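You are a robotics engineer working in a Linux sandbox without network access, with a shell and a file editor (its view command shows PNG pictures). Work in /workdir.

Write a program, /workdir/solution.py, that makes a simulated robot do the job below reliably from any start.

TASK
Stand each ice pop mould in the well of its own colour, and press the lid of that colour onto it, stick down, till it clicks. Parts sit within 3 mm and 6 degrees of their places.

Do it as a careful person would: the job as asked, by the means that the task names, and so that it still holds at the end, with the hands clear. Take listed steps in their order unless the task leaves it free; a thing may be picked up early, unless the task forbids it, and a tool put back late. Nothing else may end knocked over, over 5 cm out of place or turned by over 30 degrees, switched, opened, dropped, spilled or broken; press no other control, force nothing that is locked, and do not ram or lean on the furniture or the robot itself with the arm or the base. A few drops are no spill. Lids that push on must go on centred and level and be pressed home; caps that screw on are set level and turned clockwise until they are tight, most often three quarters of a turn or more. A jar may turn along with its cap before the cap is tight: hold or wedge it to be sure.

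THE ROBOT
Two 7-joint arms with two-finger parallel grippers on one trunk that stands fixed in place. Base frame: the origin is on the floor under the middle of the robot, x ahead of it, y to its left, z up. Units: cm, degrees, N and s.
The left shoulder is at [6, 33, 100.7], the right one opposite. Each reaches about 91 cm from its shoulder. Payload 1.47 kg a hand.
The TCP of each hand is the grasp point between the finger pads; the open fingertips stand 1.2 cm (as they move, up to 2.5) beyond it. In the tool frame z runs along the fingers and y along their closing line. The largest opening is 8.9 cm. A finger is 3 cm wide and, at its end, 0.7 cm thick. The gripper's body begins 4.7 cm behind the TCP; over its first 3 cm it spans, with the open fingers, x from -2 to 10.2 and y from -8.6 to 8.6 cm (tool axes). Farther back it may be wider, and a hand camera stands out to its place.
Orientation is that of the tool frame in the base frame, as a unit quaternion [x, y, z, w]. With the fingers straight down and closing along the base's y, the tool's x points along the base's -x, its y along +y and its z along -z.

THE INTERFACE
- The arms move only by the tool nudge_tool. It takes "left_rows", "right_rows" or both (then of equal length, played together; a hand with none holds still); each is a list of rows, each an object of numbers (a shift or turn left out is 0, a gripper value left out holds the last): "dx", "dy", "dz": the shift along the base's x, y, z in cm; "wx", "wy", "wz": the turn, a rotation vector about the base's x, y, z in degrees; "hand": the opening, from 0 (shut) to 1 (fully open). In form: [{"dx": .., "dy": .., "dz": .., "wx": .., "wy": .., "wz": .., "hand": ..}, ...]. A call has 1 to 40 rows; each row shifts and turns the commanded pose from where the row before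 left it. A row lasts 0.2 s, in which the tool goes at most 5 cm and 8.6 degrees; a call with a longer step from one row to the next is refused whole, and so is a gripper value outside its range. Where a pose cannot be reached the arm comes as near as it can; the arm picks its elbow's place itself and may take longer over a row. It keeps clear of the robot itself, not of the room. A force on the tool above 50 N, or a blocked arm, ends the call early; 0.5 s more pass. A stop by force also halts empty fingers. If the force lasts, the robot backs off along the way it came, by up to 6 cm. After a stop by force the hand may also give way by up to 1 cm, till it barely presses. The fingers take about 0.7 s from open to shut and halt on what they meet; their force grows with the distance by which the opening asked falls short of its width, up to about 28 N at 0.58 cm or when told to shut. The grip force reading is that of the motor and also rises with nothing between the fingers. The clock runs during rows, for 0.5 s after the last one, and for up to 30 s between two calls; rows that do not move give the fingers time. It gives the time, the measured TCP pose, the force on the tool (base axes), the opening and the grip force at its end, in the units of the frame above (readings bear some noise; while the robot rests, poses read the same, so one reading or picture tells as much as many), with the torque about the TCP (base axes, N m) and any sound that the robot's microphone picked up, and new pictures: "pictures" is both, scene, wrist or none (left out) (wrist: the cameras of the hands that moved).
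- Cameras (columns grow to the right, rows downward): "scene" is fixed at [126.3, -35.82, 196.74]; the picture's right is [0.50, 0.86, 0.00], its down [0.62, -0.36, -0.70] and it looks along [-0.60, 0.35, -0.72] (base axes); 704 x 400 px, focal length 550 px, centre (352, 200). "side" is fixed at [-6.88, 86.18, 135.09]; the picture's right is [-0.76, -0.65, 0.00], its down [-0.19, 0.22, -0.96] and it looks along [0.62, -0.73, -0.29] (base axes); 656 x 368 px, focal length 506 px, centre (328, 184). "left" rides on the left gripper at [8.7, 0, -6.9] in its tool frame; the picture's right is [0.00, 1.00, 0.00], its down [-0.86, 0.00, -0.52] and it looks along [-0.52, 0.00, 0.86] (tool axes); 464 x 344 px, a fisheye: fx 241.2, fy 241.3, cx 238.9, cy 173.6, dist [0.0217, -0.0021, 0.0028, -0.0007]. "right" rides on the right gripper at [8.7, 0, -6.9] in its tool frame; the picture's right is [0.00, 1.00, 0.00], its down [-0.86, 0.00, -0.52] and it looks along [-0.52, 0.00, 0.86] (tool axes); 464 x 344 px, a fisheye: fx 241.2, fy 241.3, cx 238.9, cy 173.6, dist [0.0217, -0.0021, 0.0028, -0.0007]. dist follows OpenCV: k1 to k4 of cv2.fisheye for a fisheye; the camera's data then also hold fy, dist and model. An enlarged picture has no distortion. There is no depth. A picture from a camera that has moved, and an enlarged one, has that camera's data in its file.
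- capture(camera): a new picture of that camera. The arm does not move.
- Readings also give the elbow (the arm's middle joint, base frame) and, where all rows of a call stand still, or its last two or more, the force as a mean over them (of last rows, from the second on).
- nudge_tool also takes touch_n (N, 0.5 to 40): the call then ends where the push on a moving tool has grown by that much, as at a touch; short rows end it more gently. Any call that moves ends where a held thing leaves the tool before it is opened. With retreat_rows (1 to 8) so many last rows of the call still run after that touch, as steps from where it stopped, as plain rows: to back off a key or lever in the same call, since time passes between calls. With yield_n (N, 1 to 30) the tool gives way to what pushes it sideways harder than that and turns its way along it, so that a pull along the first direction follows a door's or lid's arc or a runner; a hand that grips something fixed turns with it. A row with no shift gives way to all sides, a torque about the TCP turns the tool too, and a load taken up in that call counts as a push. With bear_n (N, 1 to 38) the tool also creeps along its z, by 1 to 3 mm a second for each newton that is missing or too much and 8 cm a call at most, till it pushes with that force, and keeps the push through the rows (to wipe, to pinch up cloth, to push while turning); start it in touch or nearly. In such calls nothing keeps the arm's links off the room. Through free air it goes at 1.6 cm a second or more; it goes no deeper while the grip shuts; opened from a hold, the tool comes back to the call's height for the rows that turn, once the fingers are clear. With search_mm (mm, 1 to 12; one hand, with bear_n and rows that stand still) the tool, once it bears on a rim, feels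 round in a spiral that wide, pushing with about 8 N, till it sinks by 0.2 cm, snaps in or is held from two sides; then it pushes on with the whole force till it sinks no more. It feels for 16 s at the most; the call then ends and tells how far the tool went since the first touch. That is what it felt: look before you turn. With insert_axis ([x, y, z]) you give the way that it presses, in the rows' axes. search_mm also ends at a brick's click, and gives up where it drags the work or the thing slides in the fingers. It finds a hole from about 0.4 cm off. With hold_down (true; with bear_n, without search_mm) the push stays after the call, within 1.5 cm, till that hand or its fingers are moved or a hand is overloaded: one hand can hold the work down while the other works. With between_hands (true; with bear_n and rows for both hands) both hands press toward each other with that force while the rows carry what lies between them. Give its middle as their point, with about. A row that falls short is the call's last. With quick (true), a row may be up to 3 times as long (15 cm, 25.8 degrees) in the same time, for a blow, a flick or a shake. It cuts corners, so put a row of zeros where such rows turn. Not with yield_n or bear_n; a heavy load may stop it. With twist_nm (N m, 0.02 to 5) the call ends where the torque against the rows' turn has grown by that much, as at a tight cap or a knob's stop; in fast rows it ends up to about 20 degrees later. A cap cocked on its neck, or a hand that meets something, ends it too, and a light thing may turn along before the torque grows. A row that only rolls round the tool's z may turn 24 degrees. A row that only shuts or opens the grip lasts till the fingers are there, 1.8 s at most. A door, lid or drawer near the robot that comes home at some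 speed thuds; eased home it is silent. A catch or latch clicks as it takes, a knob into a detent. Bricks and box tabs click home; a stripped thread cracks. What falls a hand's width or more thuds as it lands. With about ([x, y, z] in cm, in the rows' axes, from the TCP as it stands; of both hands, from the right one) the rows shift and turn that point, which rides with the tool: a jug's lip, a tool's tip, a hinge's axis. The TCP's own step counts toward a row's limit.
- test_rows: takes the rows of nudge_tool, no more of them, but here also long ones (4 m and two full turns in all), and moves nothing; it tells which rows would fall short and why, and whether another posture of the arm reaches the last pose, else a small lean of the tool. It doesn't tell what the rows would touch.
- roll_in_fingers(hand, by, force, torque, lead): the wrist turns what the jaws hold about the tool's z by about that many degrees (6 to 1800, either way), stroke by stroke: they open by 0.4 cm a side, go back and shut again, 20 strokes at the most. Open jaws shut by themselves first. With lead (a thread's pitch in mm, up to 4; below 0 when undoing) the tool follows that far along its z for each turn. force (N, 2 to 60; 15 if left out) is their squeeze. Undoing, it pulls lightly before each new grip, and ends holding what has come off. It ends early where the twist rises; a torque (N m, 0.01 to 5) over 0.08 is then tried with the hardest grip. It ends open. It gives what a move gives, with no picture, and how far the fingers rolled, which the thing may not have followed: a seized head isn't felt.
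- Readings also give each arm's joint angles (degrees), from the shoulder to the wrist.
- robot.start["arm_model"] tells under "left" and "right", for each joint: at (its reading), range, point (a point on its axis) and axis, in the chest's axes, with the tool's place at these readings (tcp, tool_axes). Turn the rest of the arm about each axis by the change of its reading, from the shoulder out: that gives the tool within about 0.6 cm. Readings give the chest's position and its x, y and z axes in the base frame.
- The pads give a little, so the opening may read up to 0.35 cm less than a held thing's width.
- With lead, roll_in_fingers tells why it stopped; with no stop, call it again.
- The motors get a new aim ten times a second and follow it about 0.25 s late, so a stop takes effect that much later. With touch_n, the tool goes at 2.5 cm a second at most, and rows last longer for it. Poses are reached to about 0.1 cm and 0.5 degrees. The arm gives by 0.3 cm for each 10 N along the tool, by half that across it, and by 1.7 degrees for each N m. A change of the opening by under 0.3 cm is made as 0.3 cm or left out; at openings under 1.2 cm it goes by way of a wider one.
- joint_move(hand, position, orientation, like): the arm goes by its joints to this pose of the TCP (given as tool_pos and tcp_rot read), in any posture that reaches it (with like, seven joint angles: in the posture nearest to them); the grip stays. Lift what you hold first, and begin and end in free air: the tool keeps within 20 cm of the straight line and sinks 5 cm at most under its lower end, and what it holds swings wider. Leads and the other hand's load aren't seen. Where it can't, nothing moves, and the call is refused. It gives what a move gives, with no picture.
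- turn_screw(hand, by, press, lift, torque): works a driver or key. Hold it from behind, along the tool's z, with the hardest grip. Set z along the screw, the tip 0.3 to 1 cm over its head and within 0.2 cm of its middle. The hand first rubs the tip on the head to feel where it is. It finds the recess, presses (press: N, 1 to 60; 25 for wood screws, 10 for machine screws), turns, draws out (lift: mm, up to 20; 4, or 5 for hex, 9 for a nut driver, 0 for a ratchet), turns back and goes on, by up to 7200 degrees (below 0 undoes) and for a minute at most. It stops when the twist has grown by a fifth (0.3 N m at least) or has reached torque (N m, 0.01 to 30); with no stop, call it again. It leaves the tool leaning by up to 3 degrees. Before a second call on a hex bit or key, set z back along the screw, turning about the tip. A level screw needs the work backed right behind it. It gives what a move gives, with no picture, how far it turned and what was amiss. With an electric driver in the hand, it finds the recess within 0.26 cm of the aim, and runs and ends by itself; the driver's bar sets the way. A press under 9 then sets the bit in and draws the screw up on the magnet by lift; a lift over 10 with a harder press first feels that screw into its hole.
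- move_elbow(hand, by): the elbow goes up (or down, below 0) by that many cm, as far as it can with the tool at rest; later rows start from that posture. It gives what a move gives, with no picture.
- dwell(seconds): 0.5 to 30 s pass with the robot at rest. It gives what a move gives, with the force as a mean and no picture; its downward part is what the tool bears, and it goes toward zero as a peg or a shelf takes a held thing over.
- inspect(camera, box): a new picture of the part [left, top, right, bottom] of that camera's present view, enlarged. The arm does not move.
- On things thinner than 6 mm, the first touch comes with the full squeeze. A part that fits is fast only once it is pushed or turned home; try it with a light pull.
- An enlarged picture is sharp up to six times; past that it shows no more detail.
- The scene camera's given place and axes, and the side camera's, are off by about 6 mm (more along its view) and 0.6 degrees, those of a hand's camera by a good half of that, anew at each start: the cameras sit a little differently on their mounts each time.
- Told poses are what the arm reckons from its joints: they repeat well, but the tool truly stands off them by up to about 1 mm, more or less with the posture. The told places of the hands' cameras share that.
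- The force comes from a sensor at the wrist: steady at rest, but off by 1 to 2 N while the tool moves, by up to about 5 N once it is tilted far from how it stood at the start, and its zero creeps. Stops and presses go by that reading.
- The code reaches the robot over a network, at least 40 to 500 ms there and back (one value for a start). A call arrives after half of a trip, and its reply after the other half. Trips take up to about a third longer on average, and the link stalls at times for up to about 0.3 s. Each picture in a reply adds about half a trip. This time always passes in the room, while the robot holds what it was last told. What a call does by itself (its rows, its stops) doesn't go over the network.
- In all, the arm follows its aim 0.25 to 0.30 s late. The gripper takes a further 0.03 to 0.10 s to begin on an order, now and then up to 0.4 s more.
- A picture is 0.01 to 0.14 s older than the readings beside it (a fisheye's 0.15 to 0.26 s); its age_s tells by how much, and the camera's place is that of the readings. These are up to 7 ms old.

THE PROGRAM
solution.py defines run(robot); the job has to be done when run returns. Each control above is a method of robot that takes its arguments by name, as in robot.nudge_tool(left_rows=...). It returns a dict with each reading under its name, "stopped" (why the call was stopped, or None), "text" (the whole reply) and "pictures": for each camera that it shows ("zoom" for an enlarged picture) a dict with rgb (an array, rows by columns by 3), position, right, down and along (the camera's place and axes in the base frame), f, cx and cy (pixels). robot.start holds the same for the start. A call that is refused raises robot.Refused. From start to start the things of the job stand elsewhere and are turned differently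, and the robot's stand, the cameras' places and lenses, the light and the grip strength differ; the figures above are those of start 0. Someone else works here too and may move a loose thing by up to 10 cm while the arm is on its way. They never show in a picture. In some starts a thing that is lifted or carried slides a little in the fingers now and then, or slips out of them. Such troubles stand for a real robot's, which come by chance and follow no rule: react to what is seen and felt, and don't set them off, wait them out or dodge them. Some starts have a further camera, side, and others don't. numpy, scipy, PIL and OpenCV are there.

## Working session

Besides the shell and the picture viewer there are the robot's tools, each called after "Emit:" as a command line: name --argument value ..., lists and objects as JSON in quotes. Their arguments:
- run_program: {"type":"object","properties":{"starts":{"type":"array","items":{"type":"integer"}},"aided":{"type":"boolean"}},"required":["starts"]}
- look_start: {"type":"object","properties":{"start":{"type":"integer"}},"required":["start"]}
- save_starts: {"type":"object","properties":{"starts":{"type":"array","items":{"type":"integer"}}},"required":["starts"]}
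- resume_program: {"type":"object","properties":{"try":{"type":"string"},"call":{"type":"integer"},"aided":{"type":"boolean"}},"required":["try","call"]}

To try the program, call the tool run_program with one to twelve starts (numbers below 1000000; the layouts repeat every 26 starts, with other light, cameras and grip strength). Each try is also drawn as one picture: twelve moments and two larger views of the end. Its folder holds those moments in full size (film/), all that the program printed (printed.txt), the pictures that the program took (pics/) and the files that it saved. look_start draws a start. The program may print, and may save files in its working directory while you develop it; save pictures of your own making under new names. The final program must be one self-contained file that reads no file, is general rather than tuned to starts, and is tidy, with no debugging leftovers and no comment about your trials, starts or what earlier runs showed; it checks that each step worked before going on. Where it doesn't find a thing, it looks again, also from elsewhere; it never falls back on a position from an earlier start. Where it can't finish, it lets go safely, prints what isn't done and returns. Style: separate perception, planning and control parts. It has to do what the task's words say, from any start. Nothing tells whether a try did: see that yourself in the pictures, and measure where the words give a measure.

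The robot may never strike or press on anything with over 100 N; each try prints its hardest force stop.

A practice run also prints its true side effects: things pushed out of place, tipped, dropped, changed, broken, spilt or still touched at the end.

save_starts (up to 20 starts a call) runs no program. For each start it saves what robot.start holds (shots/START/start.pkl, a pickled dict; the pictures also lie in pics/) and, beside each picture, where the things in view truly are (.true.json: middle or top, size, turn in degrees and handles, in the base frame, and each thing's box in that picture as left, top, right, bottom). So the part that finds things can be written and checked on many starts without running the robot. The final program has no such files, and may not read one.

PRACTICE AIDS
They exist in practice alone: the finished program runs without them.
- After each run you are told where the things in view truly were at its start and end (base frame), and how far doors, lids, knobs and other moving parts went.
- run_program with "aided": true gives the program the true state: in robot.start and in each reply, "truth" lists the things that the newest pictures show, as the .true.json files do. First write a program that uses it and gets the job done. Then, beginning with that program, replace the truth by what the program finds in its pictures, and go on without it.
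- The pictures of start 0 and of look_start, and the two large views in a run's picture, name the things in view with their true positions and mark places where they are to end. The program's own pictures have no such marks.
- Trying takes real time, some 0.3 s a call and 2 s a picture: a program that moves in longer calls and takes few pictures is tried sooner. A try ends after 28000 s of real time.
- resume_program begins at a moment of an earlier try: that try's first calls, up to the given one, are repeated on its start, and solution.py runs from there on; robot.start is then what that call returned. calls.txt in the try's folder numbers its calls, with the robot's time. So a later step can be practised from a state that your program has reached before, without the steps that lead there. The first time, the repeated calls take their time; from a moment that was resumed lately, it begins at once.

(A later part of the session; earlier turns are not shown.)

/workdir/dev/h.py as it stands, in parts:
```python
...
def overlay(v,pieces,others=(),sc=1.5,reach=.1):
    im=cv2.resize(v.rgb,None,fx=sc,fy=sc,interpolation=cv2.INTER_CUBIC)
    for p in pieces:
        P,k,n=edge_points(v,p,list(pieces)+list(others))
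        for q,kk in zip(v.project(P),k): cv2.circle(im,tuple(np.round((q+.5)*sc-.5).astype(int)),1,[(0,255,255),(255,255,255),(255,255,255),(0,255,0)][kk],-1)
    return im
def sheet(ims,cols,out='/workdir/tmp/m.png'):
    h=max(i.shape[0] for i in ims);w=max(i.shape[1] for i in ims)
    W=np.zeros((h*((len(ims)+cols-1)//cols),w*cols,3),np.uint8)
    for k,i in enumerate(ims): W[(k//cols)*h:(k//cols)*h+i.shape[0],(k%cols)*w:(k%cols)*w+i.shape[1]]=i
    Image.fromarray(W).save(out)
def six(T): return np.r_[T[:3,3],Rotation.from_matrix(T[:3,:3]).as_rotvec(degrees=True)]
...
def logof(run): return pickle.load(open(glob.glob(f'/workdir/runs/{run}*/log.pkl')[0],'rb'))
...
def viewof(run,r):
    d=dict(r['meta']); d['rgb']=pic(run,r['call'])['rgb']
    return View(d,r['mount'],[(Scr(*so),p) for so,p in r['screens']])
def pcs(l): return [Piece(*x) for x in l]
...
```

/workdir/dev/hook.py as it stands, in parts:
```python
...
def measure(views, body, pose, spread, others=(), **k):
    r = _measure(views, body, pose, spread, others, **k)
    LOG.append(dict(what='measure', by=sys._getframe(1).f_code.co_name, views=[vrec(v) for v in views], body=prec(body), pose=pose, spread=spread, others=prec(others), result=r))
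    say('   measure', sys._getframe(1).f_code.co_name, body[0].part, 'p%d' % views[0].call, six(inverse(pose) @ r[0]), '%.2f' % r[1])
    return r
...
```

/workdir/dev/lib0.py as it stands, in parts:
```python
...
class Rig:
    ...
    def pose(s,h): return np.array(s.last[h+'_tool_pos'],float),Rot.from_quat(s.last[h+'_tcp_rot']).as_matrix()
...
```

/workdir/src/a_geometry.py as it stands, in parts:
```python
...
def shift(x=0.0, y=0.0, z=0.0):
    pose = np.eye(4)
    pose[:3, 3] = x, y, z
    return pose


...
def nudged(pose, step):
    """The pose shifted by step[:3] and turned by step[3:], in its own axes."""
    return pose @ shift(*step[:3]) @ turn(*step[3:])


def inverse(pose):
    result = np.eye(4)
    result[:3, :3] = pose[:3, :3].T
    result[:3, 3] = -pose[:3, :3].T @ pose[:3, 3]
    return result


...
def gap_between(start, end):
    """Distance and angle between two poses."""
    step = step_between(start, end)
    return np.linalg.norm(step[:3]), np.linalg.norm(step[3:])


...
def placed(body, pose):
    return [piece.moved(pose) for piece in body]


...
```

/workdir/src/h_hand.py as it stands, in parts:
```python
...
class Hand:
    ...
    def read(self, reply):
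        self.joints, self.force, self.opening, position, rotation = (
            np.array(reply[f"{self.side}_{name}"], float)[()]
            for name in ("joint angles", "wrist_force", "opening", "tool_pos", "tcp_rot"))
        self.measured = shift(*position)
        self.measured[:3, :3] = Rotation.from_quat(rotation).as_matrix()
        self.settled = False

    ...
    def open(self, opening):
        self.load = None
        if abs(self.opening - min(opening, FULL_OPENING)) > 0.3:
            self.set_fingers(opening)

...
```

```bash
cd /workdir; ls runs/012_start0; cut -c1-220 runs/012_start0/printed.txt | head -250
```

```text
calls.txt
film
film.png
log.pkl
pics
printed.txt
solution.py
  40.1 c20 calibrate [ 0.13 -0.23 -0.08 -0.    0.05 -0.02] [52.5   6.14 90.13  0.01  0.01 -3.67] 0.53 from [52.43  6.19 90.45  0.    0.   -3.95]
  63.3 c31 calibrate [-0.08  0.46 -0.36  0.49 -0.18 -0.37] [52.61  6.18 90.12 -0.03  0.02 -4.09] 0.64 from [52.7   6.13 89.98  0.01  0.01 -4.27]
  63.3 c31 parts: missing [] seated [] cpu 2.6
       ('mould', 'pink') [59.81 35.1  90.12] axis [0. 0. 1.] yaw -156
       ('mould', 'blue') [64.11 21.04 90.12] axis [0. 0. 1.] yaw -164
       ('mould', 'green') [63.63 13.33 90.12] axis [0. 0. 1.] yaw 72
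       ('mould', 'yellow') [51.48 34.37 90.12] axis [0. 0. 1.] yaw 108
       ('mould', 'red') [52.1  23.48 90.12] axis [0. 0. 1.] yaw 172
       ('lid', 'pink') [ 58.25 -28.05  90.12] axis [0. 0. 1.] yaw -29
       ('lid', 'blue') [ 54.41 -17.36  90.12] axis [0. 0. 1.] yaw -172
       ('lid', 'green') [ 66.5  -17.88  90.12] axis [0. 0. 1.] yaw -6
       ('lid', 'yellow') [ 51.96 -10.06  90.12] axis [0. 0. 1.] yaw -166
       ('lid', 'red') [63.14 -7.41 90.12] axis [0. 0. 1.] yaw -19
  63.3 c31 PLAN ('mould', 'pink') Fetch  0.43 left 2.74 [59.81 35.1  98.42] [ 0.91  0.41 -0.  ] [-0. -0. -1.] [ 59.81  35.1  110.42] [-2. 13.  0. 78.  0. 89. 22.] cpu 1.5
  74.6 c35    measure <genexpr> ('mould', 'pink') p15 [-0.15 -0.09  0.02  0.1   0.02 -8.03] 0.90
  74.6 c35    measure <genexpr> ('mould', 'pink') p15 [-0.05 -0.03  0.02  0.09  0.03  0.44] 0.90
  83.8 c37    feel left 0.00 off [-0.05 -0.08 -0.05  0.    0.12  0.08]
  85.2 c38    grip 2.72 of 2.74 [-0.1 -0.3  0.1]
  87.2 c39 PLAN ('mould', 'pink') Visit  0.09 [51.99 -2.59 99.38] [ 1.   -0.07 -0.  ] [-0. -0. -1.] [ 51.99  -2.59 110.43] [38. 24.  0. 62.  0. 94. 34.] cpu 0.0
  90.0 c42    measure <genexpr> ('mould', 'pink') p17 [-0.05  0.01  0.11  0.23 -0.4   0.23] 0.80
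  90.0 c42    measure <genexpr> ('mould', 'pink') p17 [ 0.45  0.01 -0.52  0.19  4.41  0.12] 0.79
  90.0 c43    measure measure_rack ('well', 'pink') p18 [ 0.02  0.01 -0.01 -0.    0.   -0.03] 0.55
 102.3 c46    feel left 0.55 off [-0.16 -0.17  0.49  0.05  0.03 -0.23]
 105.8 c49    measure measure_seated ('mould', 'pink') p19 [ 0.   -0.16  0.05 -0.01 -0.21  0.01] 0.91
 105.8 c49 PLAN ('mould', 'blue') Fetch  0.78 left 2.74 [64.11 21.04 98.42] [ 0.96  0.28 -0.  ] [-0. -0. -1.] [ 64.11  21.04 110.41] [12. 28.  0. 56.  0. 95. 28.] cpu 2.0
Setback: the yellow well is no longer where it was.
 129.7 c61 parts: missing [] seated [('mould', 'pink')] cpu 2.1
       ('mould', 'blue') [64.01 20.91 90.11] axis [0. 0. 1.] yaw 20
       ('mould', 'green') [63.58 13.38 90.11] axis [0. 0. 1.] yaw 68
       ('mould', 'yellow') [51.47 34.26 90.11] axis [0. 0. 1.] yaw 108
       ('mould', 'red') [52.03 23.56 90.11] axis [0. 0. 1.] yaw 167
       ('lid', 'pink') [ 58.23 -28.02  90.11] axis [0. 0. 1.] yaw 152
       ('lid', 'blue') [ 54.38 -17.42  90.11] axis [0. 0. 1.] yaw 0
       ('lid', 'green') [ 66.5  -17.85  90.11] axis [0. 0. 1.] yaw 169
       ('lid', 'yellow') [ 51.99 -10.18  90.11] axis [0. 0. 1.] yaw -163
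       ('lid', 'red') [63.21 -7.36 90.11] axis [0. 0. 1.] yaw -26
 129.7 c61 PLAN ('mould', 'blue') Fetch  0.87 left 2.74 [64.01 20.91 98.41] [ 0.94  0.33 -0.  ] [-0. -0. -1.] [ 64.01  20.91 110.41] [12. 28.  0. 57.  0. 95. 31.] cpu 2.1
 140.6 c65    measure <genexpr> ('mould', 'blue') p26 [  0.     0.03   0.01   0.03  -0.01 -12.74] 0.77
 140.6 c65    measure <genexpr> ('mould', 'blue') p26 [ 0.08  0.03  0.01  0.04 -0.    0.71] 0.77
 140.6 c65 PLAN ('mould', 'blue') Fetch  0.77 left 2.74 [64.02 20.93 98.42] [0.99 0.12 0.  ] [ 0.  0. -1.] [ 64.02  20.93 110.41] [12. 28.  0. 57. -0. 95. 19.] cpu 1.9
 145.8 c68    measure <genexpr> ('mould', 'blue') p28 [-0.   -0.    0.02  0.   -0.01 -0.15] 0.74
 145.8 c68    measure <genexpr> ('mould', 'blue') p28 [-0.   -0.    0.02  0.   -0.01 -0.15] 0.74
 154.8 c70    feel left 0.00 off [-0.07 -0.06 -0.03 -0.03  0.02  0.24]
 156.4 c71    grip 2.72 of 2.74 [-0.2 -0.1  0.2]
 158.5 c72 PLAN ('mould', 'blue') Visit  0.61 [52.19  1.79 99.36] [ 1.  -0.1 -0. ] [-0.  0. -1.] [ 52.19   1.79 110.41] [34. 18.  0. 71.  0. 91. 28.] cpu 0.0
 161.0 c75    measure <genexpr> ('mould', 'blue') p30 [-0.05  0.01 -0.54 -0.22 -0.14  0.34] 0.77
 161.0 c75    measure <genexpr> ('mould', 'blue') p30 [ 0.17  0.01 -0.3  -0.21  4.65  0.33] 0.77
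 161.0 c76    measure measure_rack ('well', 'pink') p31 [-0.02 -0.07 -0.   -0.    0.    1.32] 0.55
 173.3 c79    feel left 0.54 off [-0.17 -0.16  0.49  0.24 -0.09 -0.08]
 176.8 c82    measure measure_seated ('mould', 'blue') p32 [ 0.06 -0.05  0.04 -0.11 -0.19  0.01] 1.00
 176.8 c82 PLAN ('mould', 'green') Fetch  0.84 left 4.53 [63.58 13.38 98.41] [ 0.89 -0.37  0.26] [ 0.24 -0.1  -0.97] [ 63.58  13.38 110.41] [18. 14.  0. 81.  1. 70. -4.] cpu 1.7
 183.9 c86    measure <genexpr> ('mould', 'green') p34 [ 0.18 -0.08  0.02  0.02  0.04  1.43] 0.80
 183.9 c86    measure <genexpr> ('mould', 'green') p34 [ 0.06 -0.02  0.02  0.02  0.03 -1.56] 0.80
 193.6 c88    feel left 0.00 off [-0.09  0.15  0.08 -0.01  0.12  0.  ]
 195.7 c89    grip 4.56 of 4.53 [-0.1 -0.2  0.3]
 197.8 c90 PLAN ('mould', 'green') Visit  0.12 [52.59  6.11 99.36] [-0.07 -0.96  0.26] [-0.02 -0.26 -0.97] [ 52.59   6.11 110.41] [ 24.   7.   0.  88.  14.  80. -72.] cpu 0.0
 200.4 c93    measure <genexpr> ('mould', 'green') p36 [-0.01  0.    0.13 -0.53 -0.05 -0.04] 0.93
 200.4 c93    measure <genexpr> ('mould', 'green') p36 [ 0.06  0.   -0.12 -0.53  1.96 -0.03] 0.94
 200.4 c94    measure measure_rack ('well', 'pink') p37 [-0.05  0.02  0.   -0.   -0.    0.17] 0.55
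 211.8 c97    feel left 0.49 off [-0.02 -0.08  0.49  0.18 -0.1  -0.  ]
 215.3 c100    measure measure_seated ('mould', 'green') p38 [ 0.05 -0.03  0.04 -0.3   0.03  0.  ] 0.96
 215.3 c100 PLAN ('mould', 'yellow') Fetch  0.67 left 4.53 [51.47 34.26 98.41] [ 0.95  0.32 -0.  ] [-0. -0. -1.] [ 51.47  34.26 110.41] [-2. -4.  0. 99.  0. 85. 17.] cpu 1.4
 222.3 c104    measure <genexpr> ('mould', 'yellow') p40 [-0.07 -0.06  0.05 -0.06 -0.    1.43] 1.00
 222.3 c104    measure <genexpr> ('mould', 'yellow') p40 [ 0.05  0.05  0.05 -0.06  0.   -0.07] 1.00
 231.3 c106    feel left 0.00 off [-0.02 -0.02 -0.05  0.06  0.    0.03]
 233.6 c107    grip 4.56 of 4.53 [ 0.  -0.1  0.4]
 235.7 c108 PLAN ('mould', 'yellow') Visit  0.15 [52.85 10.52 99.36] [-0.07 -1.    0.  ] [-0. -0. -1.] [ 52.85  10.52 110.41] [ 26.   9.   0.  83.   0.  88. -68.] cpu 0.0
 238.7 c111    measure <genexpr> ('mould', 'yellow') p42 [-0.06  0.    0.06  0.04 -0.42 -0.18] 0.76
 238.7 c111    measure <genexpr> ('mould', 'yellow') p42 [ 0.35  0.   -0.43  0.04 -0.35 -0.18] 0.78
 238.7 c112    measure measure_rack ('well', 'pink') p43 [-0.02  0.01 -0.    0.   -0.   -0.06] 0.45
 250.2 c115    feel left 0.50 off [-0.03 -0.08  0.49  0.1   0.02 -0.12]
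 253.7 c118    measure measure_seated ('mould', 'yellow') p44 [ 0.05 -0.06  0.05 -0.22  0.03 -0.36] 0.96
 253.7 c118 PLAN ('mould', 'red') Fetch  0.55 left 4.53 [52.03 23.56 98.41] [-0.22 -0.98 -0.  ] [ 0.  0. -1.] [ 52.03  23.56 110.41] [ 12.  -1.   0.  96.   0.  85. -91.] cpu 1.8
 260.5 c122    measure <genexpr> ('mould', 'red') p46 [ 0.17 -0.2  -0.    0.03 -0.02  4.62] 0.78
 260.5 c122    measure <genexpr> ('mould', 'red') p46 [-0.04 -0.08 -0.    0.03 -0.02  1.63] 0.78
 270.2 c124    feel left 0.00 off [-0.11  0.08 -0.03  0.39  0.23  0.02]
 272.4 c125    grip 4.51 of 4.53 [-0.6  0.   0.3]
 274.4 c126 PLAN ('mould', 'red') Visit  0.02 [53.16 14.92 99.36] [-0.07 -1.    0.  ] [ 0. -0. -1.] [ 53.16  14.92 110.41] [ 21.   6.   0.  87.   0.  87. -73.] cpu 0.0
 276.7 c129    measure <genexpr> ('mould', 'red') p48 [ 0.1   0.    0.08  0.47 -0.12  0.01] 0.73
 276.7 c129    measure <genexpr> ('mould', 'red') p48 [ 0.4   0.   -0.52  0.5  -0.03  0.04] 0.72
 276.7 c130    measure measure_rack ('well', 'pink') p49 [-0.01 -0.02 -0.   -0.   -0.   -0.08] 0.53
 289.0 c133    feel left 0.52 off [-0.09 -0.11  0.5  -0.23 -0.15  0.43]
 292.4 c136    measure measure_seated ('mould', 'red') p50 [ 0.   -0.16  0.04 -0.31 -0.    0.2 ] 0.95
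 292.4 c136 PLAN ('lid', 'pink') Fetch  0.93 right 0.37 [ 58.23 -28.02  98.81] [ 0.88 -0.47 -0.  ] [-0.  0. -1.] [ 58.23 -28.02 110.81] [ 5. 10.  0. 81. -0. 89. 33.] cpu 1.7
 301.8 c141    measure <genexpr> ('lid', 'pink') p52 [ 0.1  -0.06 -0.02  0.    0.03  8.83] 0.78
 301.8 c141    measure <genexpr> ('lid', 'pink') p52 [ 0.09 -0.07 -0.02  0.01  0.03  0.87] 0.78
 310.9 c143    feel left 0.00 off [ 0.05  0.02 -0.01  0.07  0.42  0.28]
 312.5 c144    grip 0.45 of 0.37 [-0.7  0.7  0.3]
 314.5 c145 PLAN ('lid', 'pink') Handover  0.75 2.1 [0. 0. 1.] [ 58.    -8.7  112.11] [-0.  1.  0.] [ -1.  14.   0. 108.  90.  90.  13.] cpu 0.9
 316.8 c146    via 1
 321.2 c149    measure <genexpr> ('lid', 'pink') p53 [-0.05 -0.    0.02 -0.35  0.49 -0.39] 0.70
 321.2 c149    measure <genexpr> ('lid', 'pink') p53 [ 0.02 -0.03 -0.17  1.14 -0.34  0.31] 0.21
 325.4 c151    measure pass_over ('lid', 'pink') p54 [ 0.01 -0.08 -0.13  0.08  0.04 -0.02] 0.67
 330.7 c153    feel left 0.00 off [-0.04 -0.03 -0.02 -0.27  0.12  0.11]
 332.6 c154    grip 1.96 of 2.10 [-0.3  0.3 -0.3]
 338.7 c157 PLAN ('lid', 'pink') Visit  0.43 [ 51.86  -2.65 102.51] [ 1.   -0.07  0.  ] [ 0. -0. -1.] [ 47.12   1.03 111.26] [38. 10.  0. 81.  0. 89. 34.] cpu 0.8
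 342.7 c160    measure <genexpr> ('lid', 'pink') p56 [-0.1   0.01  0.12  0.35  0.31  0.2 ] 0.68
 342.7 c160    measure <genexpr> ('lid', 'pink') p56 [ 0.01  0.   -0.06  0.19 -0.47 -0.06] 0.00
 342.7 c161    measure measure_seated ('mould', 'pink') p57 [ 0.09 -0.03  0.05  0.33 -0.35 -0.05] 0.92
 352.9 c164    feel left 0.73 off [-0.05 -0.13  0.71  0.14  0.15  0.19]
 354.5 c165      press [ 51.98  -2.78 102.86] [-0.4 -0.3 -0.2] 2.13
 356.1 c166      press [ 52.    -2.84 102.6 ] [-1.2  0.   2.2] 2.13
 357.7 c167      press [ 51.98  -2.85 102.58] [-1.4  0.5  8.6] 2.13
 359.3 c168      press [ 52.    -2.87 102.56] [-3.   1.2 15.1] 2.13
 360.9 c169      press [ 52.02  -2.87 102.56] [-4.   1.7 21.3] 2.13
 362.6 c170   ! nudge_tool ['heard: snap'] None
 362.6 c170      press [ 52.01  -2.83 102.44] [-3.5  1.7 23.9] 2.13
 363.8 c171      press [ 52.01  -2.84 102.45] [-0.9  0.4 15.8] 2.13
 369.2 c175    measure measure_seated ('lid', 'pink') p58 [ 0.17 -0.08  0.01  0.15 -0.16 -0.28] 0.72
 369.2 c175 PLAN ('lid', 'blue') Fetch  0.94 right 0.37 [ 54.38 -17.42  98.81] [ 1. -0. -0.] [-0.  0. -1.] [ 54.38 -17.42 113.81] [18.  8.  0. 79. -0. 93. 18.] cpu 2.6
 378.4 c179    measure <genexpr> ('lid', 'blue') p60 [ 0.24  0.05  0.    0.03  0.05 -8.29] 0.70
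 378.4 c179    measure <genexpr> ('lid', 'blue') p60 [ 0.1  -0.01  0.    0.03  0.05  0.67] 0.70
 389.4 c181    feel left 0.00 off [ 0.02  0.13 -0.09 -0.04 -0.04  0.03]
 390.9 c182    grip 0.45 of 0.37 [-0.4  1.   0.3]
 393.2 c183 PLAN ('lid', 'blue') Handover  0.94 2.1 [0. 0. 1.] [ 58.    -8.7  112.11] [-0.  1.  0.] [ -1.  14.   0. 108.  90.  90.  13.] cpu 1.7
 396.3 c184    via 1
 400.5 c187    measure <genexpr> ('lid', 'blue') p61 [-0.    0.   -0.01 -0.28 -0.2  -0.35] 0.69
 400.5 c187    measure <genexpr> ('lid', 'blue') p61 [ 0.26 -0.01 -0.38  0.13  0.22 -0.1 ] 0.56
 404.7 c189    measure pass_over ('lid', 'blue') p62 [ 0.    0.09 -0.11  0.11 -0.26 -0.05] 0.65
 410.0 c191    feel left 0.00 off [-0.1  -0.12 -0.08 -0.19  0.19 -0.1 ]
 411.4 c192    grip 1.96 of 2.10 [0.  0.2 0.4]
 417.4 c195 PLAN ('lid', 'blue') Visit  0.61 [ 52.18   1.73 102.51] [ 1.   -0.07  0.  ] [ 0. -0. -1.] [ 47.21   5.1  114.26] [34.  6.  0. 80.  0. 93. 30.] cpu 1.6
 422.1 c198    measure <genexpr> ('lid', 'blue') p64 [-0.08  0.01  0.07 -0.14  0.08  0.08] 0.73
 422.1 c198    measure <genexpr> ('lid', 'blue') p64 [ 0.39  0.01 -0.26 -0.13 -1.83  0.05] 0.70
 422.1 c199    measure measure_seated ('mould', 'blue') p65 [ 0.11 -0.1   0.05  0.28 -0.51 -0.14] 0.92
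 433.9 c202    feel left 0.79 off [-0.03 -0.07  0.78 -0.16  0.22 -0.05]
 435.5 c203      press [ 52.3    1.53 103.12] [-0.8 -0.3  3. ] 2.13
 437.1 c204      press [ 52.33   1.55 103.11] [-1.8 -0.2  6.8] 2.13
 438.7 c205      press [ 52.34   1.52 103.07] [-2.5  1.3 12.1] 2.13
 440.3 c206      press [ 52.33   1.54 103.02] [-2.3  1.2 17.1] 2.13
 441.9 c207      press [ 52.34   1.51 103.  ] [-2.9  1.8 21.1] 2.13
 443.5 c208      press [ 52.33   1.53 102.97] [-3.   1.9 25.9] 2.13
 445.1 c209      press [ 52.33   1.54 102.95] [-3.2  2.4 30. ] 2.13
 446.7 c210      press [ 52.33   1.57 102.95] [-3.4  2.5 37.4] 2.13
 448.3 c211      press [ 52.35   1.54 102.96] [-3.1  1.5 36.3] 2.13
 449.5 c212   ! nudge_tool ['heard: snap'] None
 449.5 c212      press [ 52.17   1.6  102.36] [-0.4 -1.  12.7] 2.13
Setback: the blue lid didn't click.
 464.9 c222 parts: missing [('mould', 'blue'), ('lid', 'pink'), ('lid', 'red')] seated [('mould', 'green'), ('mould', 'pink'), ('mould', 'yellow')] cpu 2.2
       ('mould', 'red') [53.37 15.68 98.61] axis [ 0.  0. -1.] yaw 164
       ('lid', 'green') [ 66.68 -18.    90.11] axis [0. 0. 1.] yaw 169
       ('lid', 'yellow') [52.27 -9.07 90.11] axis [0. 0. 1.] yaw 115
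 482.9 c230 parts: missing [('mould', 'blue'), ('mould', 'red'), ('lid', 'pink')] seated [('mould', 'green'), ('mould', 'pink'), ('mould', 'yellow')] cpu 4.3
       ('lid', 'green') [ 66.68 -18.04  90.11] axis [0. 0. 1.] yaw 168
       ('lid', 'yellow') [54.24 -9.84 94.04] axis [-0.94  0.08 -0.34] yaw 175
       ('lid', 'red') [63.28 -7.43 90.11] axis [0. 0. 1.] yaw 138
 482.9 c230 PLAN ('lid', 'blue') Visit  0.28 [ 52.32   2.56 102.58] [ 1.   -0.08 -0.  ] [-0.  0. -1.] [ 47.3    5.86 111.33] [33.  4.  0. 88. -0. 88. 29.] cpu 0.8
 493.6 c233    measure <genexpr> ('lid', 'blue') p75 [ 0.04 -0.   -0.07 -0.17 -2.45  0.05] 0.58
 493.6 c233    measure <genexpr> ('lid', 'blue') p75 [ 0.21  0.01 -0.23 -0.19  2.    0.07] 0.18
 493.6 c234    measure measure_seated ('mould', 'blue') p76 [ 0.33 -0.09 -0.    0.01 -0.03  0.27] 0.32
Setback: the blue mould isn't seen in its well.
 509.5 c242 parts: missing [('mould', 'blue'), ('mould', 'red'), ('lid', 'pink'), ('lid', 'yellow'), ('lid', 'red')] seated [('mould', 'green'), ('mould', 'pink'), ('mould', 'yellow')] cpu 2.0
       ('lid', 'green') [ 66.71 -17.96  90.11] axis [0. 0. 1.] yaw 166
 527.5 c250 parts: missing [('mould', 'blue'), ('mould', 'red'), ('lid', 'pink'), ('lid', 'yellow')] seated [('mould', 'green'), ('mould', 'pink'), ('mould', 'yellow')] cpu 4.4
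       ('lid', 'green') [ 66.68 -18.04  90.11] axis [0. 0. 1.] yaw 171
       ('lid', 'red') [63.26 -7.44 90.11] axis [0. 0. 1.] yaw -45
 527.5 c250 PLAN ('lid', 'blue') Visit  0.35 [ 52.14   2.56 102.51] [ 1.   -0.08  0.04] [ 0.04  0.   -1.  ] [ 47.14   5.87 111.26] [34.  2.  0. 91. -1. 85. 29.] cpu 0.7
 538.3 c253    measure <genexpr> ('lid', 'blue') p86 [-0.01 -0.01 -0.01 -0.06  0.57 -0.05] 0.57
 538.3 c253    measure <genexpr> ('lid', 'blue') p86 [ 0.41  0.02 -0.02 -0.07  1.04  0.07] 0.20
 538.3 c254    measure measure_seated ('mould', 'blue') p87 [ 0.34 -0.03 -0.    0.01  0.05 -1.14] 0.27
Setback: the blue mould isn't seen in its well.
 553.5 c262 parts: missing [('mould', 'blue'), ('lid', 'pink'), ('lid', 'yellow'), ('lid', 'red')] seated [('mould', 'green'), ('mould', 'pink'), ('mould', 'yellow')] cpu 2.0
       ('mould', 'red') [53.45 15.65 98.61] axis [ 0.  0. -1.] yaw 180
       ('lid', 'green') [ 66.79 -18.06  90.11] axis [0. 0. 1.] yaw 168
 570.5 c270 parts: missing [('mould', 'blue'), ('mould', 'red'), ('lid', 'pink'), ('lid', 'yellow')] seated [('mould', 'green'), ('mould', 'pink'), ('mould', 'yellow')] cpu 4.7
       ('lid', 'green') [ 66.79 -18.06  90.11] axis [0. 0. 1.] yaw 168
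       ('lid', 'red') [63.28 -7.48 90.11] axis [0. 0. 1.] yaw 133
 570.5 c270 PLAN ('lid', 'blue') Visit  0.35 [ 52.16   2.53 102.49] [ 1.   -0.08  0.03] [ 0.03  0.   -1.  ] [ 47.16   5.84 111.24] [34.  3.  0. 90. -1. 86. 29.] cpu 0.8
 581.2 c273    measure <genexpr> ('lid', 'blue') p97 [-0.01  0.    0.   -0.05 -0.1   0.01] 0.59
 581.2 c273    measure <genexpr> ('lid', 'blue') p97 [ 0.07  0.02  0.02 -0.12  2.25  0.21] 0.00
 581.2 c274    measure measure_seated ('mould', 'blue') p98 [ 0.38 -0.01 -0.    0.02  0.04 -0.86] 0.33
Setback: the blue mould isn't seen in its well.
 595.5 c282 parts: missing [('mould', 'blue'), ('mould', 'red'), ('lid', 'pink'), ('lid', 'yellow'), ('lid', 'red')] seated [('mould', 'green'), ('mould', 'pink'), ('mould', 'yellow')] cpu 2.0
       ('lid', 'green') [ 66.68 -18.04  90.11] axis [0. 0. 1.] yaw 165
 614.4 c290 parts: missing [('mould', 'blue'), ('mould', 'red'), ('lid', 'pink'), ('lid', 'yellow')] seated [('mould', 'green'), ('mould', 'pink'), ('mould', 'yellow')] cpu 3.5
       ('lid', 'green') [ 66.68 -17.96  90.11] axis [0. 0. 1.] yaw 172
       ('lid', 'red') [63.15 -7.76 90.11] axis [0. 0. 1.] yaw 120
 614.4 c290 PLAN ('lid', 'blue') Visit  0.36 [ 52.22   2.4  102.5 ] [ 1.   -0.09  0.03] [ 0.03  0.   -1.  ] [ 47.22   5.71 111.25] [34.  3.  0. 90. -1. 86. 29.] cpu 0.6
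 623.8 c293    measure <genexpr> ('lid', 'blue') p108 [-0.02 -0.    0.01 -0.16  0.35  0.04] 0.59
 623.8 c293    measure <genexpr> ('lid', 'blue') p108 [-0.   -0.    0.07 -0.11 -2.19  0.01] 0.00
 623.8 c294    measure measure_seated ('mould', 'blue') p109 [ 0.12  0.02 -0.   -0.02  0.38  2.57] 0.30
Setback: the blue mould isn't seen in its well.
 639.8 c302 parts: missing [('mould', 'blue'), ('lid', 'pink'), ('lid', 'yellow'), ('lid', 'red')] seated [('mould', 'green'), ('mould', 'pink'), ('mould', 'yellow')] cpu 1.7
       ('mould', 'red') [53.21 15.28 90.11] axis [0. 0. 1.] yaw -171
       ('lid', 'green') [ 66.79 -18.06  90.11] axis [0. 0. 1.] yaw 165
 659.1 c310 parts: missing [('mould', 'blue'), ('mould', 'red'), ('lid', 'pink'), ('lid', 'yellow')] seated [('mould', 'green'), ('mould', 'pink'), ('mould', 'yellow')] cpu 3.7
       ('lid', 'green') [ 66.68 -18.    90.11] axis [0. 0. 1.] yaw 169
       ('lid', 'red') [63.3  -7.51 90.11] axis [0. 0. 1.] yaw 140
 659.1 c310 PLAN ('lid', 'blue') Visit  0.35 [ 52.19   2.49 102.51] [ 1.   -0.08  0.03] [ 0.03  0.01 -1.  ] [ 47.18   5.8  111.26] [34.  3.  0. 90. -1. 86. 29.] cpu 0.6
 669.0 c313    measure <genexpr> ('lid', 'blue') p119 [-0.   -0.01 -0.01 -0.1   0.13 -0.03] 0.56
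 669.0 c313    measure <genexpr> ('lid', 'blue') p119 [ 0.25 -0.   -0.25  0.2   2.18 -0.3 ] 0.00
 669.0 c314    measure measure_seated ('mould', 'blue') p120 [ 0.15 -0.03 -0.    0.01  0.14  1.68] 0.26
Setback: the blue mould isn't seen in its well.
 684.2 c322 parts: missing [('mould', 'blue'), ('lid', 'pink'), ('lid', 'yellow'), ('lid', 'red')] seated [('mould', 'green'), ('mould', 'pink'), ('mould', 'yellow')] cpu 1.4
       ('mould', 'red') [53.26 15.34 90.11] axis [0. 0. 1.] yaw 12
       ('lid', 'green') [ 66.68 -17.97  90.11] axis [0. 0. 1.] yaw 166
 700.1 c330 parts: missing [('mould', 'blue'), ('mould', 'red'), ('lid', 'pink'), ('lid', 'yellow')] seated [('mould', 'green'), ('mould', 'pink'), ('mould', 'yellow')] cpu 3.5
       ('lid', 'green') [ 66.68 -18.04  90.11] axis [0. 0. 1.] yaw 171
       ('lid', 'red') [63.21 -7.43 90.11] axis [0. 0. 1.] yaw 138
 700.1 c330 PLAN ('lid', 'blue') Visit  0.36 [ 52.07   2.36 102.5 ] [ 1.   -0.09  0.02] [ 0.03  0.01 -1.  ] [ 47.07   5.68 111.25] [34.  3.  0. 90. -1. 86. 29.] cpu 0.6
 708.8 c333    measure <genexpr> ('lid', 'blue') p130 [-0.01  0.   -0.   -0.12  0.16 -0.08] 0.58
 708.8 c333    measure <genexpr> ('lid', 'blue') p130 [ 0.04  0.    0.12 -0.17 -1.08 -0.  ] 0.00
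 708.8 c334    measure measure_seated ('mould', 'blue') p131 [ 0.33  0.07 -0.   -0.04  0.47  1.64] 0.25
Setback: the blue mould isn't seen in its well.
 723.3 c342 parts: missing [('mould', 'blue'), ('lid', 'pink'), ('lid', 'yellow'), ('lid', 'red')] seated [('mould', 'green'), ('mould', 'pink'), ('mould', 'yellow')] cpu 1.6
       ('mould', 'red') [53.37 15.84 98.61] axis [ 0.  0. -1.] yaw 176
       ('lid', 'green') [ 66.68 -18.04  90.11] axis [0. 0. 1.] yaw 168
 739.5 c350 parts: missing [('mould', 'blue'), ('mould', 'red'), ('lid', 'pink')] seated [('mould', 'green'), ('mould', 'pink'), ('mould', 'yellow')] cpu 3.9
       ('lid', 'green') [ 66.68 -18.04  90.11] axis [0. 0. 1.] yaw 168
       ('lid', 'yellow') [ 54.26 -10.02  94.04] axis [-0.94  0.08 -0.34] yaw 175
       ('lid', 'red') [63.28 -7.43 90.11] axis [0. 0. 1.] yaw 135
Not done: blue mould, red mould, pink lid, blue lid, green lid, yellow lid, red lid
 749.1 c351 cpu 100.851314309
```

View /workdir/start0/pics/000_scene.png

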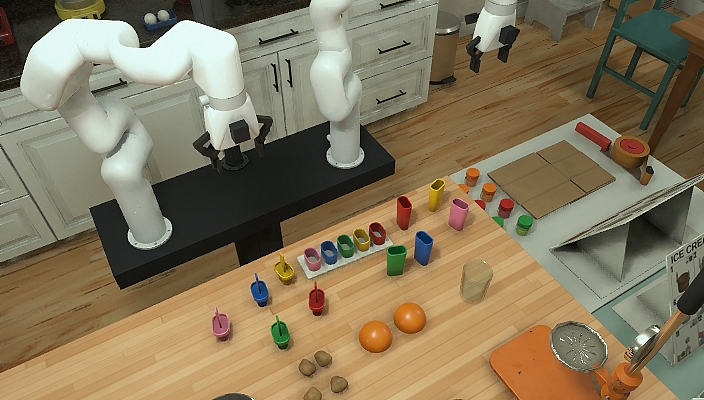

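```bash
cd /workdir; sed -n '1,52p;136,178p' runs/012_start0/calls.txt | cut -c1-200
```

```text
1 3.8 s joint_move
2 6.2 s joint_move
3 7.1 s capture
4 9.1 s joint_move
5 9.9 s capture
6 13.5 s joint_move
7 15.9 s joint_move
8 16.8 s capture
9 18.9 s joint_move
10 19.8 s capture
11 23.2 s joint_move
12 24.2 s inspect
13 27.1 s joint_move
14 27.9 s inspect
15 32.3 s joint_move
16 33.2 s inspect
17 36.0 s joint_move
18 37.0 s inspect
19 40.1 s joint_move
20 40.9 s inspect
21 46.1 s joint_move
22 49.1 s joint_move
23 49.9 s inspect
24 52.9 s joint_move
25 53.8 s inspect
26 56.1 s joint_move
27 57.0 s inspect
28 59.9 s joint_move
29 60.8 s inspect
30 63.3 s joint_move
31 64.1 s inspect
32 70.9 s nudge_tool
33 74.6 s joint_move
34 75.5 s capture
35 76.1 s inspect
36 77.8 s nudge_tool
37 83.8 s nudge_tool
38 85.2 s nudge_tool
39 87.2 s nudge_tool
40 90.0 s joint_move
41 90.9 s capture
42 91.5 s inspect
43 92.3 s inspect
44 94.7 s nudge_tool
45 96.3 s nudge_tool
46 102.3 s nudge_tool
47 103.7 s nudge_tool
48 105.8 s nudge_tool
49 106.8 s inspect
50 110.4 s nudge_tool
51 112.3 s joint_move
52 113.1 s capture
136 293.3 s inspect
137 297.1 s nudge_tool
138 299.7 s joint_move
139 301.8 s joint_move
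140 302.7 s capture
141 303.3 s inspect
142 305.1 s nudge_tool
143 310.9 s nudge_tool
144 312.5 s nudge_tool
145 314.5 s nudge_tool
146 316.8 s nudge_tool
147 319.1 s joint_move
148 321.2 s joint_move
149 322.0 s inspect
150 325.4 s joint_move
151 326.3 s inspect
152 327.9 s nudge_tool
153 330.7 s nudge_tool
154 332.6 s nudge_tool
155 334.0 s nudge_tool
156 335.7 s nudge_tool
157 338.7 s joint_move
158 342.7 s joint_move
159 343.5 s capture
160 344.1 s inspect
161 344.9 s inspect
162 346.8 s nudge_tool
163 348.4 s nudge_tool
164 352.9 s nudge_tool
165 354.5 s nudge_tool
166 356.1 s nudge_tool
167 357.7 s nudge_tool
168 359.3 s nudge_tool
169 360.9 s nudge_tool
170 362.6 s nudge_tool
171 363.8 s nudge_tool
172 365.6 s nudge_tool
173 367.4 s nudge_tool
174 369.2 s nudge_tool
175 370.0 s inspect
176 375.5 s joint_move
177 378.4 s joint_move
178 379.2 s capture
```

```bash
cd /workdir; cp -r src bak/src02; ls tmp | head -50; cat runs/012_start0/pics/000_left.json | head -30
```

```text
P.pkl
a.py
c.py
d0.txt
d1.txt
e.py
f1.py
f2.py
f3.py
gr.py
k.py
layouts.pkl
m.png
ov0.png
ov1.png
s.py
t.py
{"position": [25.71, 61.35, 123.52], "right": [0.0003, 1.0, 0.0006], "down": [0.8554, -0.0006, 0.518], "along": [0.518, 0.0004, -0.8554], "f": 241.2, "cx": 238.9, "cy": 173.6, "fy": 241.3, "dist": [0.0217, -0.0021, 0.0028, -0.0007], "model": "fisheye", "age_s": 0.226}
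```

```bash
cd /workdir; for r in runs/*; do echo $r $(stat -c '%w | %y' $r | cut -c12-19,49-58) $(ls -lt --time-style=full-iso $r/pics 2>/dev/null | awk 'NR==2{print $7}' | cut -c1-8) $(ls -ltr --time-style=full-iso $r/pics 2>/dev/null| awk 'NR==2{print $7}' | cut -c1-8) $(tail -1 $r/calls.txt); done; nproc; free -g
```

```text
runs/002_start1 13:10:00 13:10:01. 00:00:00 00:00:00
runs/003_start0 13:42:18 13:42:30. 00:00:00 00:00:00 1 0.3 s capture
runs/004_start0 13:48:01 13:48:28. 00:00:00 00:00:00 10 6.1 s inspect
runs/005_start0 13:50:31 13:52:46. 00:00:00 00:00:00 39 67.7 s capture
runs/006_start9 14:00:44 14:01:55. 00:00:00 00:00:00 24 34.3 s capture
runs/007_start0 14:04:08 14:08:48. 00:00:00 00:00:00 51 100.3 s inspect
runs/008_start0 14:10:19 14:14:44. 54 105.1 s test_rows
runs/009_start0 14:37:08 14:46:45. 00:00:00 00:00:00 158 327.3 s joint_move
runs/010_start0 14:50:08 14:57:13. 00:00:00 00:00:00 99 221.0 s joint_move
runs/011_start0 15:12:52 15:15:05. 00:00:00 00:00:00 36 79.3 s nudge_tool
runs/012_start0 15:15:53 15:48:10. 00:00:00 00:00:00 351 749.1 s joint_move
2
               total        used        free      shared  buff/cache   available
Mem:               3           0           3           0           0           3
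Swap:              0           0           0tail: cannot open 'runs/002_start1/calls.txt' for reading: No such file or directory
```

```bash
cd /workdir; cat > tmp/a.py <<'E'
exec(open('/workdir/dev/h.py').read())
L=logof('012')
ims=[]
seen=set()
for r in L:
    if r['what']=='measure' and r['views'][0]['call'] in (53,54,56,57,64,58) and r['views'][0]['call'] not in seen:
        seen.add(r['views'][0]['call'])
        v=viewof('012',r['views'][0]); body=placed(pcs(r['body']),r['result'][0])
        print(r['views'][0]['call'],v.rgb.shape,v.focal)
        ims.append(overlay(v,body,pcs(r['others']),sc=620/v.rgb.shape[0]))
sheet(ims,3)
E
python tmp/a.py
```

```text
53 (464, 464, 3) [508.2 508.2]
54 (464, 464, 3) [927.9 927.9]
56 (464, 464, 3) [566.5 566.5]
57 (464, 464, 3) [1040.6 1040.6]
58 (464, 464, 3) [874.1 874.1]
64 (464, 464, 3) [566.5 566.5]
```

View /workdir/tmp/m.png

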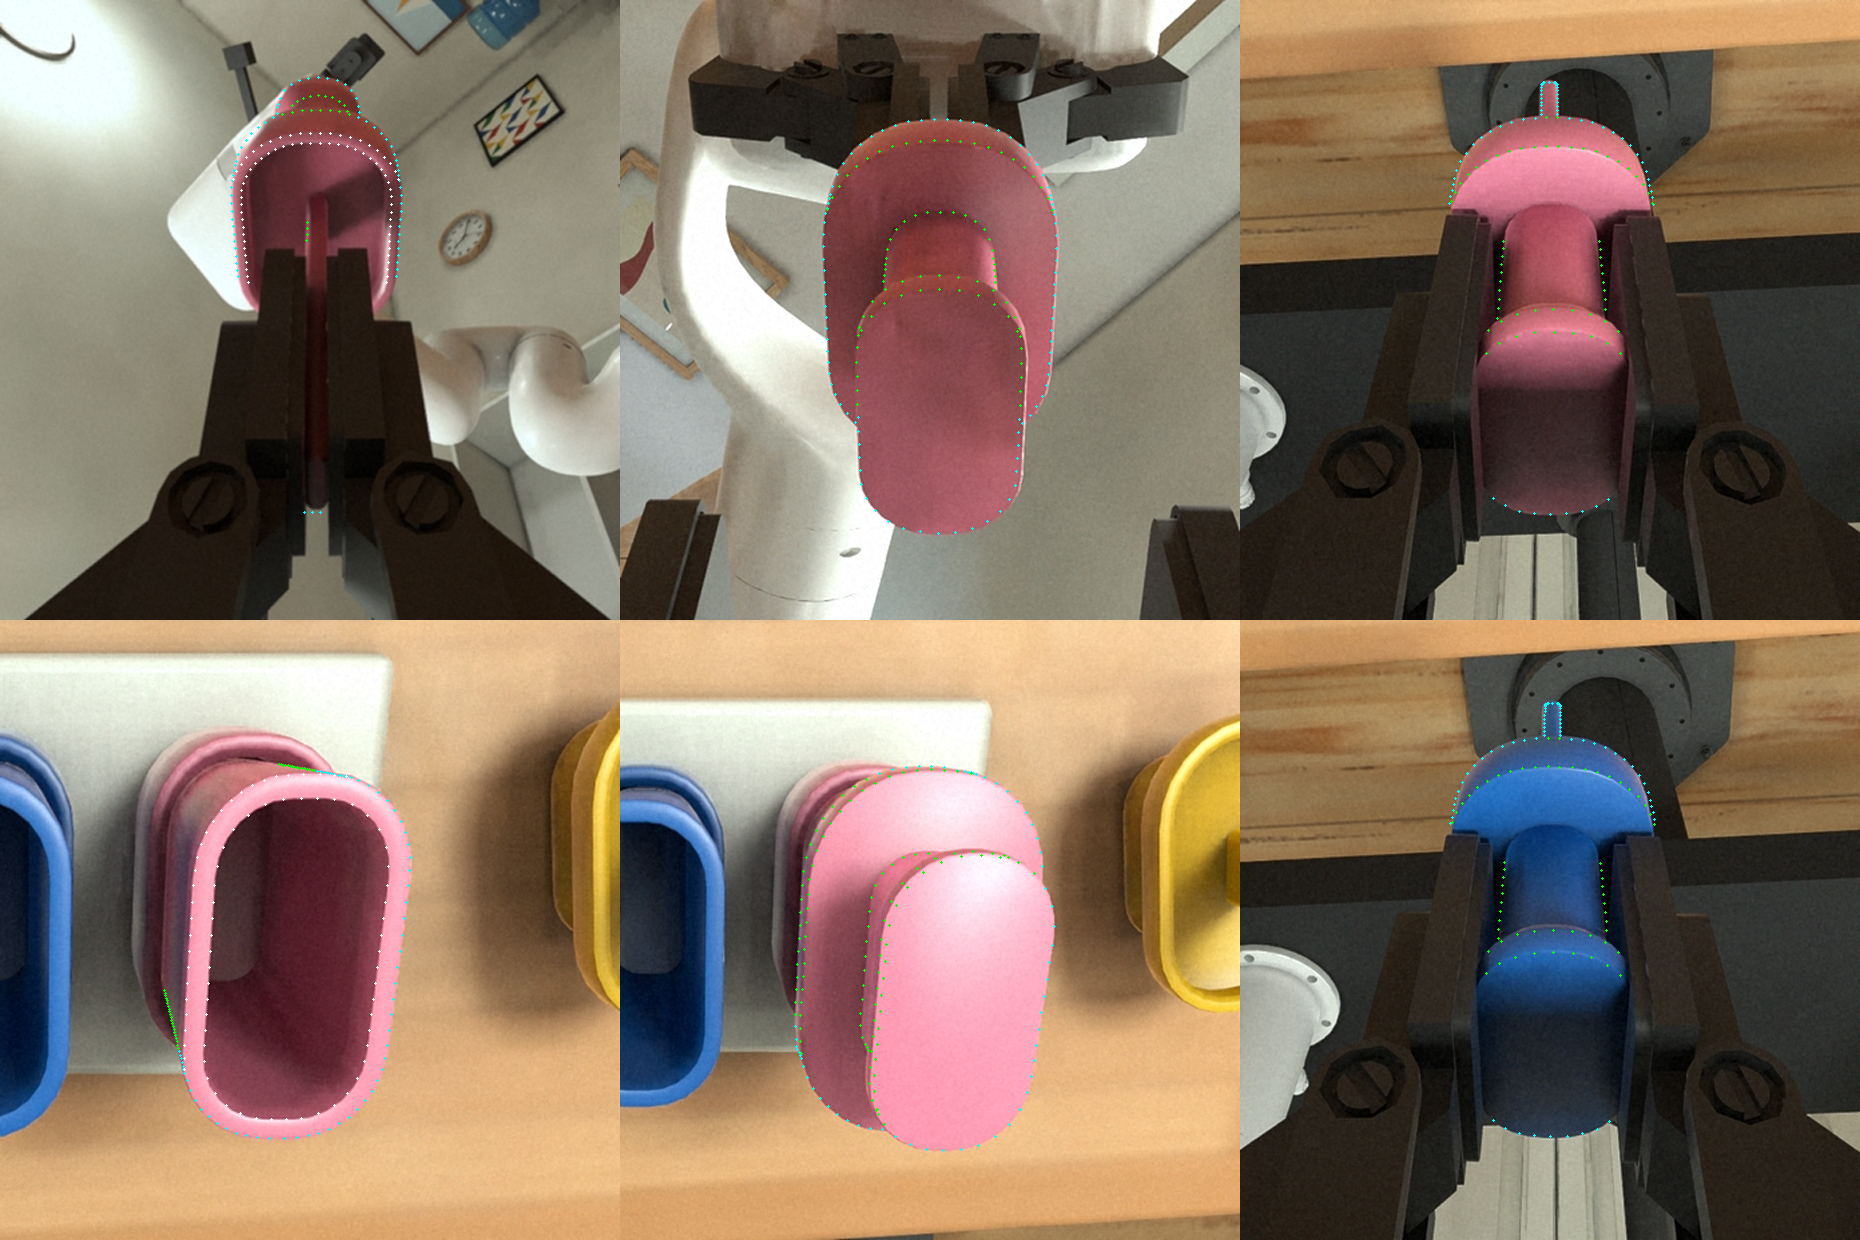

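```bash
cd /workdir; cat > tmp/b.py <<'E'
exec(open('/workdir/dev/h.py').read())
L=logof('012')
rng=np.random.default_rng(0)
seen=set()
for r in L:
    if r['what']=='measure' and r['views'][0]['call'] in (17,36,42,53,56,61,64) and r['views'][0]['call'] not in seen:
        seen.add(r['views'][0]['call'])
        v=viewof('012',r['views'][0]); body=pcs(r['body']); T=r['result'][0]; out=[]
        t=time.time()
        for k in range(14):
            a=rng.uniform(0,2*np.pi); d=rng.uniform(.3,1.0); p=rng.uniform(-10,10)
            P=nudged(T,[d*np.cos(a),0,d*np.sin(a),0,p,0])
            R,s=measure([v],body,P,r['spread'],pcs(r['others']))
            e=gap_between(R@body[0].pose,T@body[0].pose)
            out.append('%s%.2f'%('+' if e[0]<.1 and e[1]<1 else '-',s))
        print(r['views'][0]['call'],body[0].part,'%.2f'%r['result'][1],' '.join(out),'%.2fs'%((time.time()-t)/14))
E
python tmp/b.py
```

```text
17 ('mould', 'pink') 0.80 +0.79 +0.80 +0.79 -0.70 +0.79 -0.49 +0.80 -0.49 -0.50 +0.79 +0.80 +0.80 -0.43 +0.79 0.04s
36 ('mould', 'green') 0.93 +0.94 +0.93 +0.93 -0.48 +0.94 +0.93 +0.94 +0.94 -0.47 +0.93 +0.93 +0.93 +0.93 +0.93 0.05s
42 ('mould', 'yellow') 0.76 +0.78 +0.76 +0.75 +0.76 -0.37 +0.77 +0.76 +0.78 +0.76 +0.77 +0.76 -0.51 +0.78 +0.77 0.05s
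53 ('lid', 'pink') 0.70 -0.69 -0.70 +0.69 -0.70 +0.70 -0.27 -0.26 +0.69 -0.70 +0.70 +0.70 +0.70 -0.70 +0.69 0.07s
56 ('lid', 'pink') 0.68 +0.70 +0.70 +0.67 +0.68 +0.67 -0.00 -0.68 +0.67 -0.43 +0.70 +0.70 -0.61 +0.70 -0.24 0.07s
61 ('lid', 'blue') 0.69 -0.70 +0.70 -0.64 -0.63 +0.69 -0.37 +0.69 +0.66 -0.68 -0.64 -0.23 -0.65 -0.22 -0.64 0.07s
64 ('lid', 'blue') 0.73 +0.65 -0.55 -0.34 -0.59 -0.72 -0.47 -0.48 -0.34 +0.71 +0.68 +0.68 +0.69 +0.69 +0.67 0.07s
```

```bash
cd /workdir; cat > tmp/b.py <<'E'
exec(open('/workdir/dev/h.py').read())
L=logof('012')
rng=np.random.default_rng(0)
seen=set()
for r in L:
    if r['what']=='measure' and r['views'][0]['call'] in (53,56,61,64) and r['views'][0]['call'] not in seen:
        seen.add(r['views'][0]['call'])
        v=viewof('012',r['views'][0]); body=pcs(r['body']); T=r['result'][0]; out=[]
        t=time.time()
        for k in range(14):
            a=rng.uniform(0,2*np.pi); d=rng.uniform(.3,1.0); p=rng.uniform(-10,10)
            P=nudged(T,[d*np.cos(a),0,d*np.sin(a),0,p,0])
            R,s=measure([v],body,P,r['spread'],pcs(r['others']))
            C=body[0].pose@shift(z=4)
            e=six(inverse(T@C)@R@C)
            out.append((s,e))
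        print(r['views'][0]['call'],body[0].part,'%.2f'%r['result'][1])
        for s,e in sorted(out,key=lambda x:-x[0]): print('  %.2f'%s,e)
E
python tmp/b.py
```

```text
53 ('lid', 'pink') 0.70
  0.71 [ 0.05  0.01 -0.1   0.12  0.58  0.3 ]
  0.70 [ 0.05  0.01 -0.1   0.19  0.08  0.26]
  0.70 [ 0.03  0.   -0.05  0.18  0.06  0.25]
  0.70 [ 0.01  0.   -0.02  0.14  0.32  0.22]
  0.70 [-0.02 -0.    0.04  0.14  0.01  0.09]
  0.70 [-0.03 -0.    0.07  0.12 -0.11  0.08]
  0.70 [ 0.04  0.01 -0.09  0.19  0.08  0.27]
  0.70 [ 0.06  0.01 -0.11  0.18  0.28  0.26]
  0.69 [ 0.    0.   -0.01  0.14  0.24  0.14]
  0.63 [ 0.12 -0.01  0.18 -0.07 -9.66  0.1 ]
  0.46 [-0.15  0.01 -0.05  0.11 -2.87  0.03]
  0.33 [ 0.78  0.    0.13  0.02 -7.89 -0.03]
  0.33 [ 0.74 -0.    0.19 -0.   -8.1   0.02]
  0.23 [-1.32  0.02  0.01 -0.01  6.04 -0.49]
56 ('lid', 'pink') 0.68
  0.71 [ 0.04 -0.    0.06 -0.03 -0.1   0.01]
  0.71 [ 0.01  0.    0.01 -0.02 -0.09  0.05]
  0.70 [-0.03 -0.   -0.02 -0.04  0.12  0.29]
  0.69 [ 0.04  0.    0.04 -0.   -0.22 -0.02]
  0.68 [ 0.01 -0.    0.01 -0.03 -0.05  0.09]
  0.68 [-0.02 -0.   -0.02 -0.06  0.08  0.22]
  0.68 [ 0.05 -0.    0.09 -0.03 -0.14  0.01]
  0.67 [-0.02 -0.   -0.02 -0.04  0.21  0.15]
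  0.63 [ 0.3  -0.    0.64 -0.    0.06  0.04]
  0.48 [ 0.4  -0.01  0.66  0.3   6.4  -0.04]
  0.44 [ 0.32 -0.    0.23 -0.01 -2.3   0.13]
  0.42 [-0.05  0.01  0.05 -0.   -6.84 -0.21]
  0.00 [-1.19  0.06  0.39 -0.06 -8.17 -0.53]
  0.00 [-1.02  0.03  0.31 -0.05 -9.44 -0.25]
61 ('lid', 'blue') 0.69
  0.70 [-0.01 -0.   -0.02 -0.08 -0.11  0.22]
  0.69 [-0.02 -0.   -0.05 -0.1  -0.47  0.32]
  0.67 [ 0.05  0.01  0.09 -0.07  0.3   0.1 ]
  0.66 [-0.05 -0.01 -0.11 -0.09 -0.46  0.31]
  0.64 [-0.19  0.01  0.09  0.1  11.06  0.42]
  0.64 [-0.08  0.02  0.32  0.17 11.41  0.01]
  0.64 [-0.16  0.01  0.16  0.12 11.18  0.35]
  0.64 [ 0.07  0.01  0.14 -0.05  0.4   0.1 ]
  0.64 [ 0.06  0.    0.12 -0.08  0.1   0.15]
  0.63 [ 0.09  0.01  0.19  0.    0.64 -0.04]
  0.63 [-0.06 -0.01 -0.12 -0.08 -0.55  0.32]
  0.62 [ 0.09  0.01  0.19 -0.05  0.44  0.01]
  0.32 [ 0.67 -0.01 -0.03 -0.08  2.45  0.04]
  0.23 [ 0.55  0.06 -0.49  0.49 -1.99 -0.48]
64 ('lid', 'blue') 0.73
  0.73 [-0.24  0.    0.47 -0.02  0.83  0.17]
  0.72 [ 0.    0.   -0.   -0.02  0.02  0.02]
  0.71 [-0.15 -0.    0.3  -0.    0.71 -0.02]
  0.71 [ 0.01 -0.   -0.01 -0.    0.02  0.06]
  0.69 [ 0.02 -0.   -0.02  0.03  0.03  0.13]
  0.66 [ 0.01  0.   -0.02  0.   -0.06  0.11]
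  0.66 [ 0.    0.   -0.    0.   -0.07  0.03]
  0.65 [-0.19  0.    0.01 -0.16 -5.6   0.04]
  0.62 [-0.11  0.    0.01 -0.14 -2.75  0.04]
  0.52 [ 0.05  0.01 -0.2  -0.02 -1.63  0.05]
  0.51 [-0.27 -0.    0.2  -0.04  2.47  0.17]
  0.49 [-0.25  0.    0.19 -0.    2.28  0.21]
  0.33 [-0.99  0.04  0.5  -0.27 -6.72  0.23]
  0.00 [-1.01  0.   -0.51  0.   -5.65 -0.01]
```

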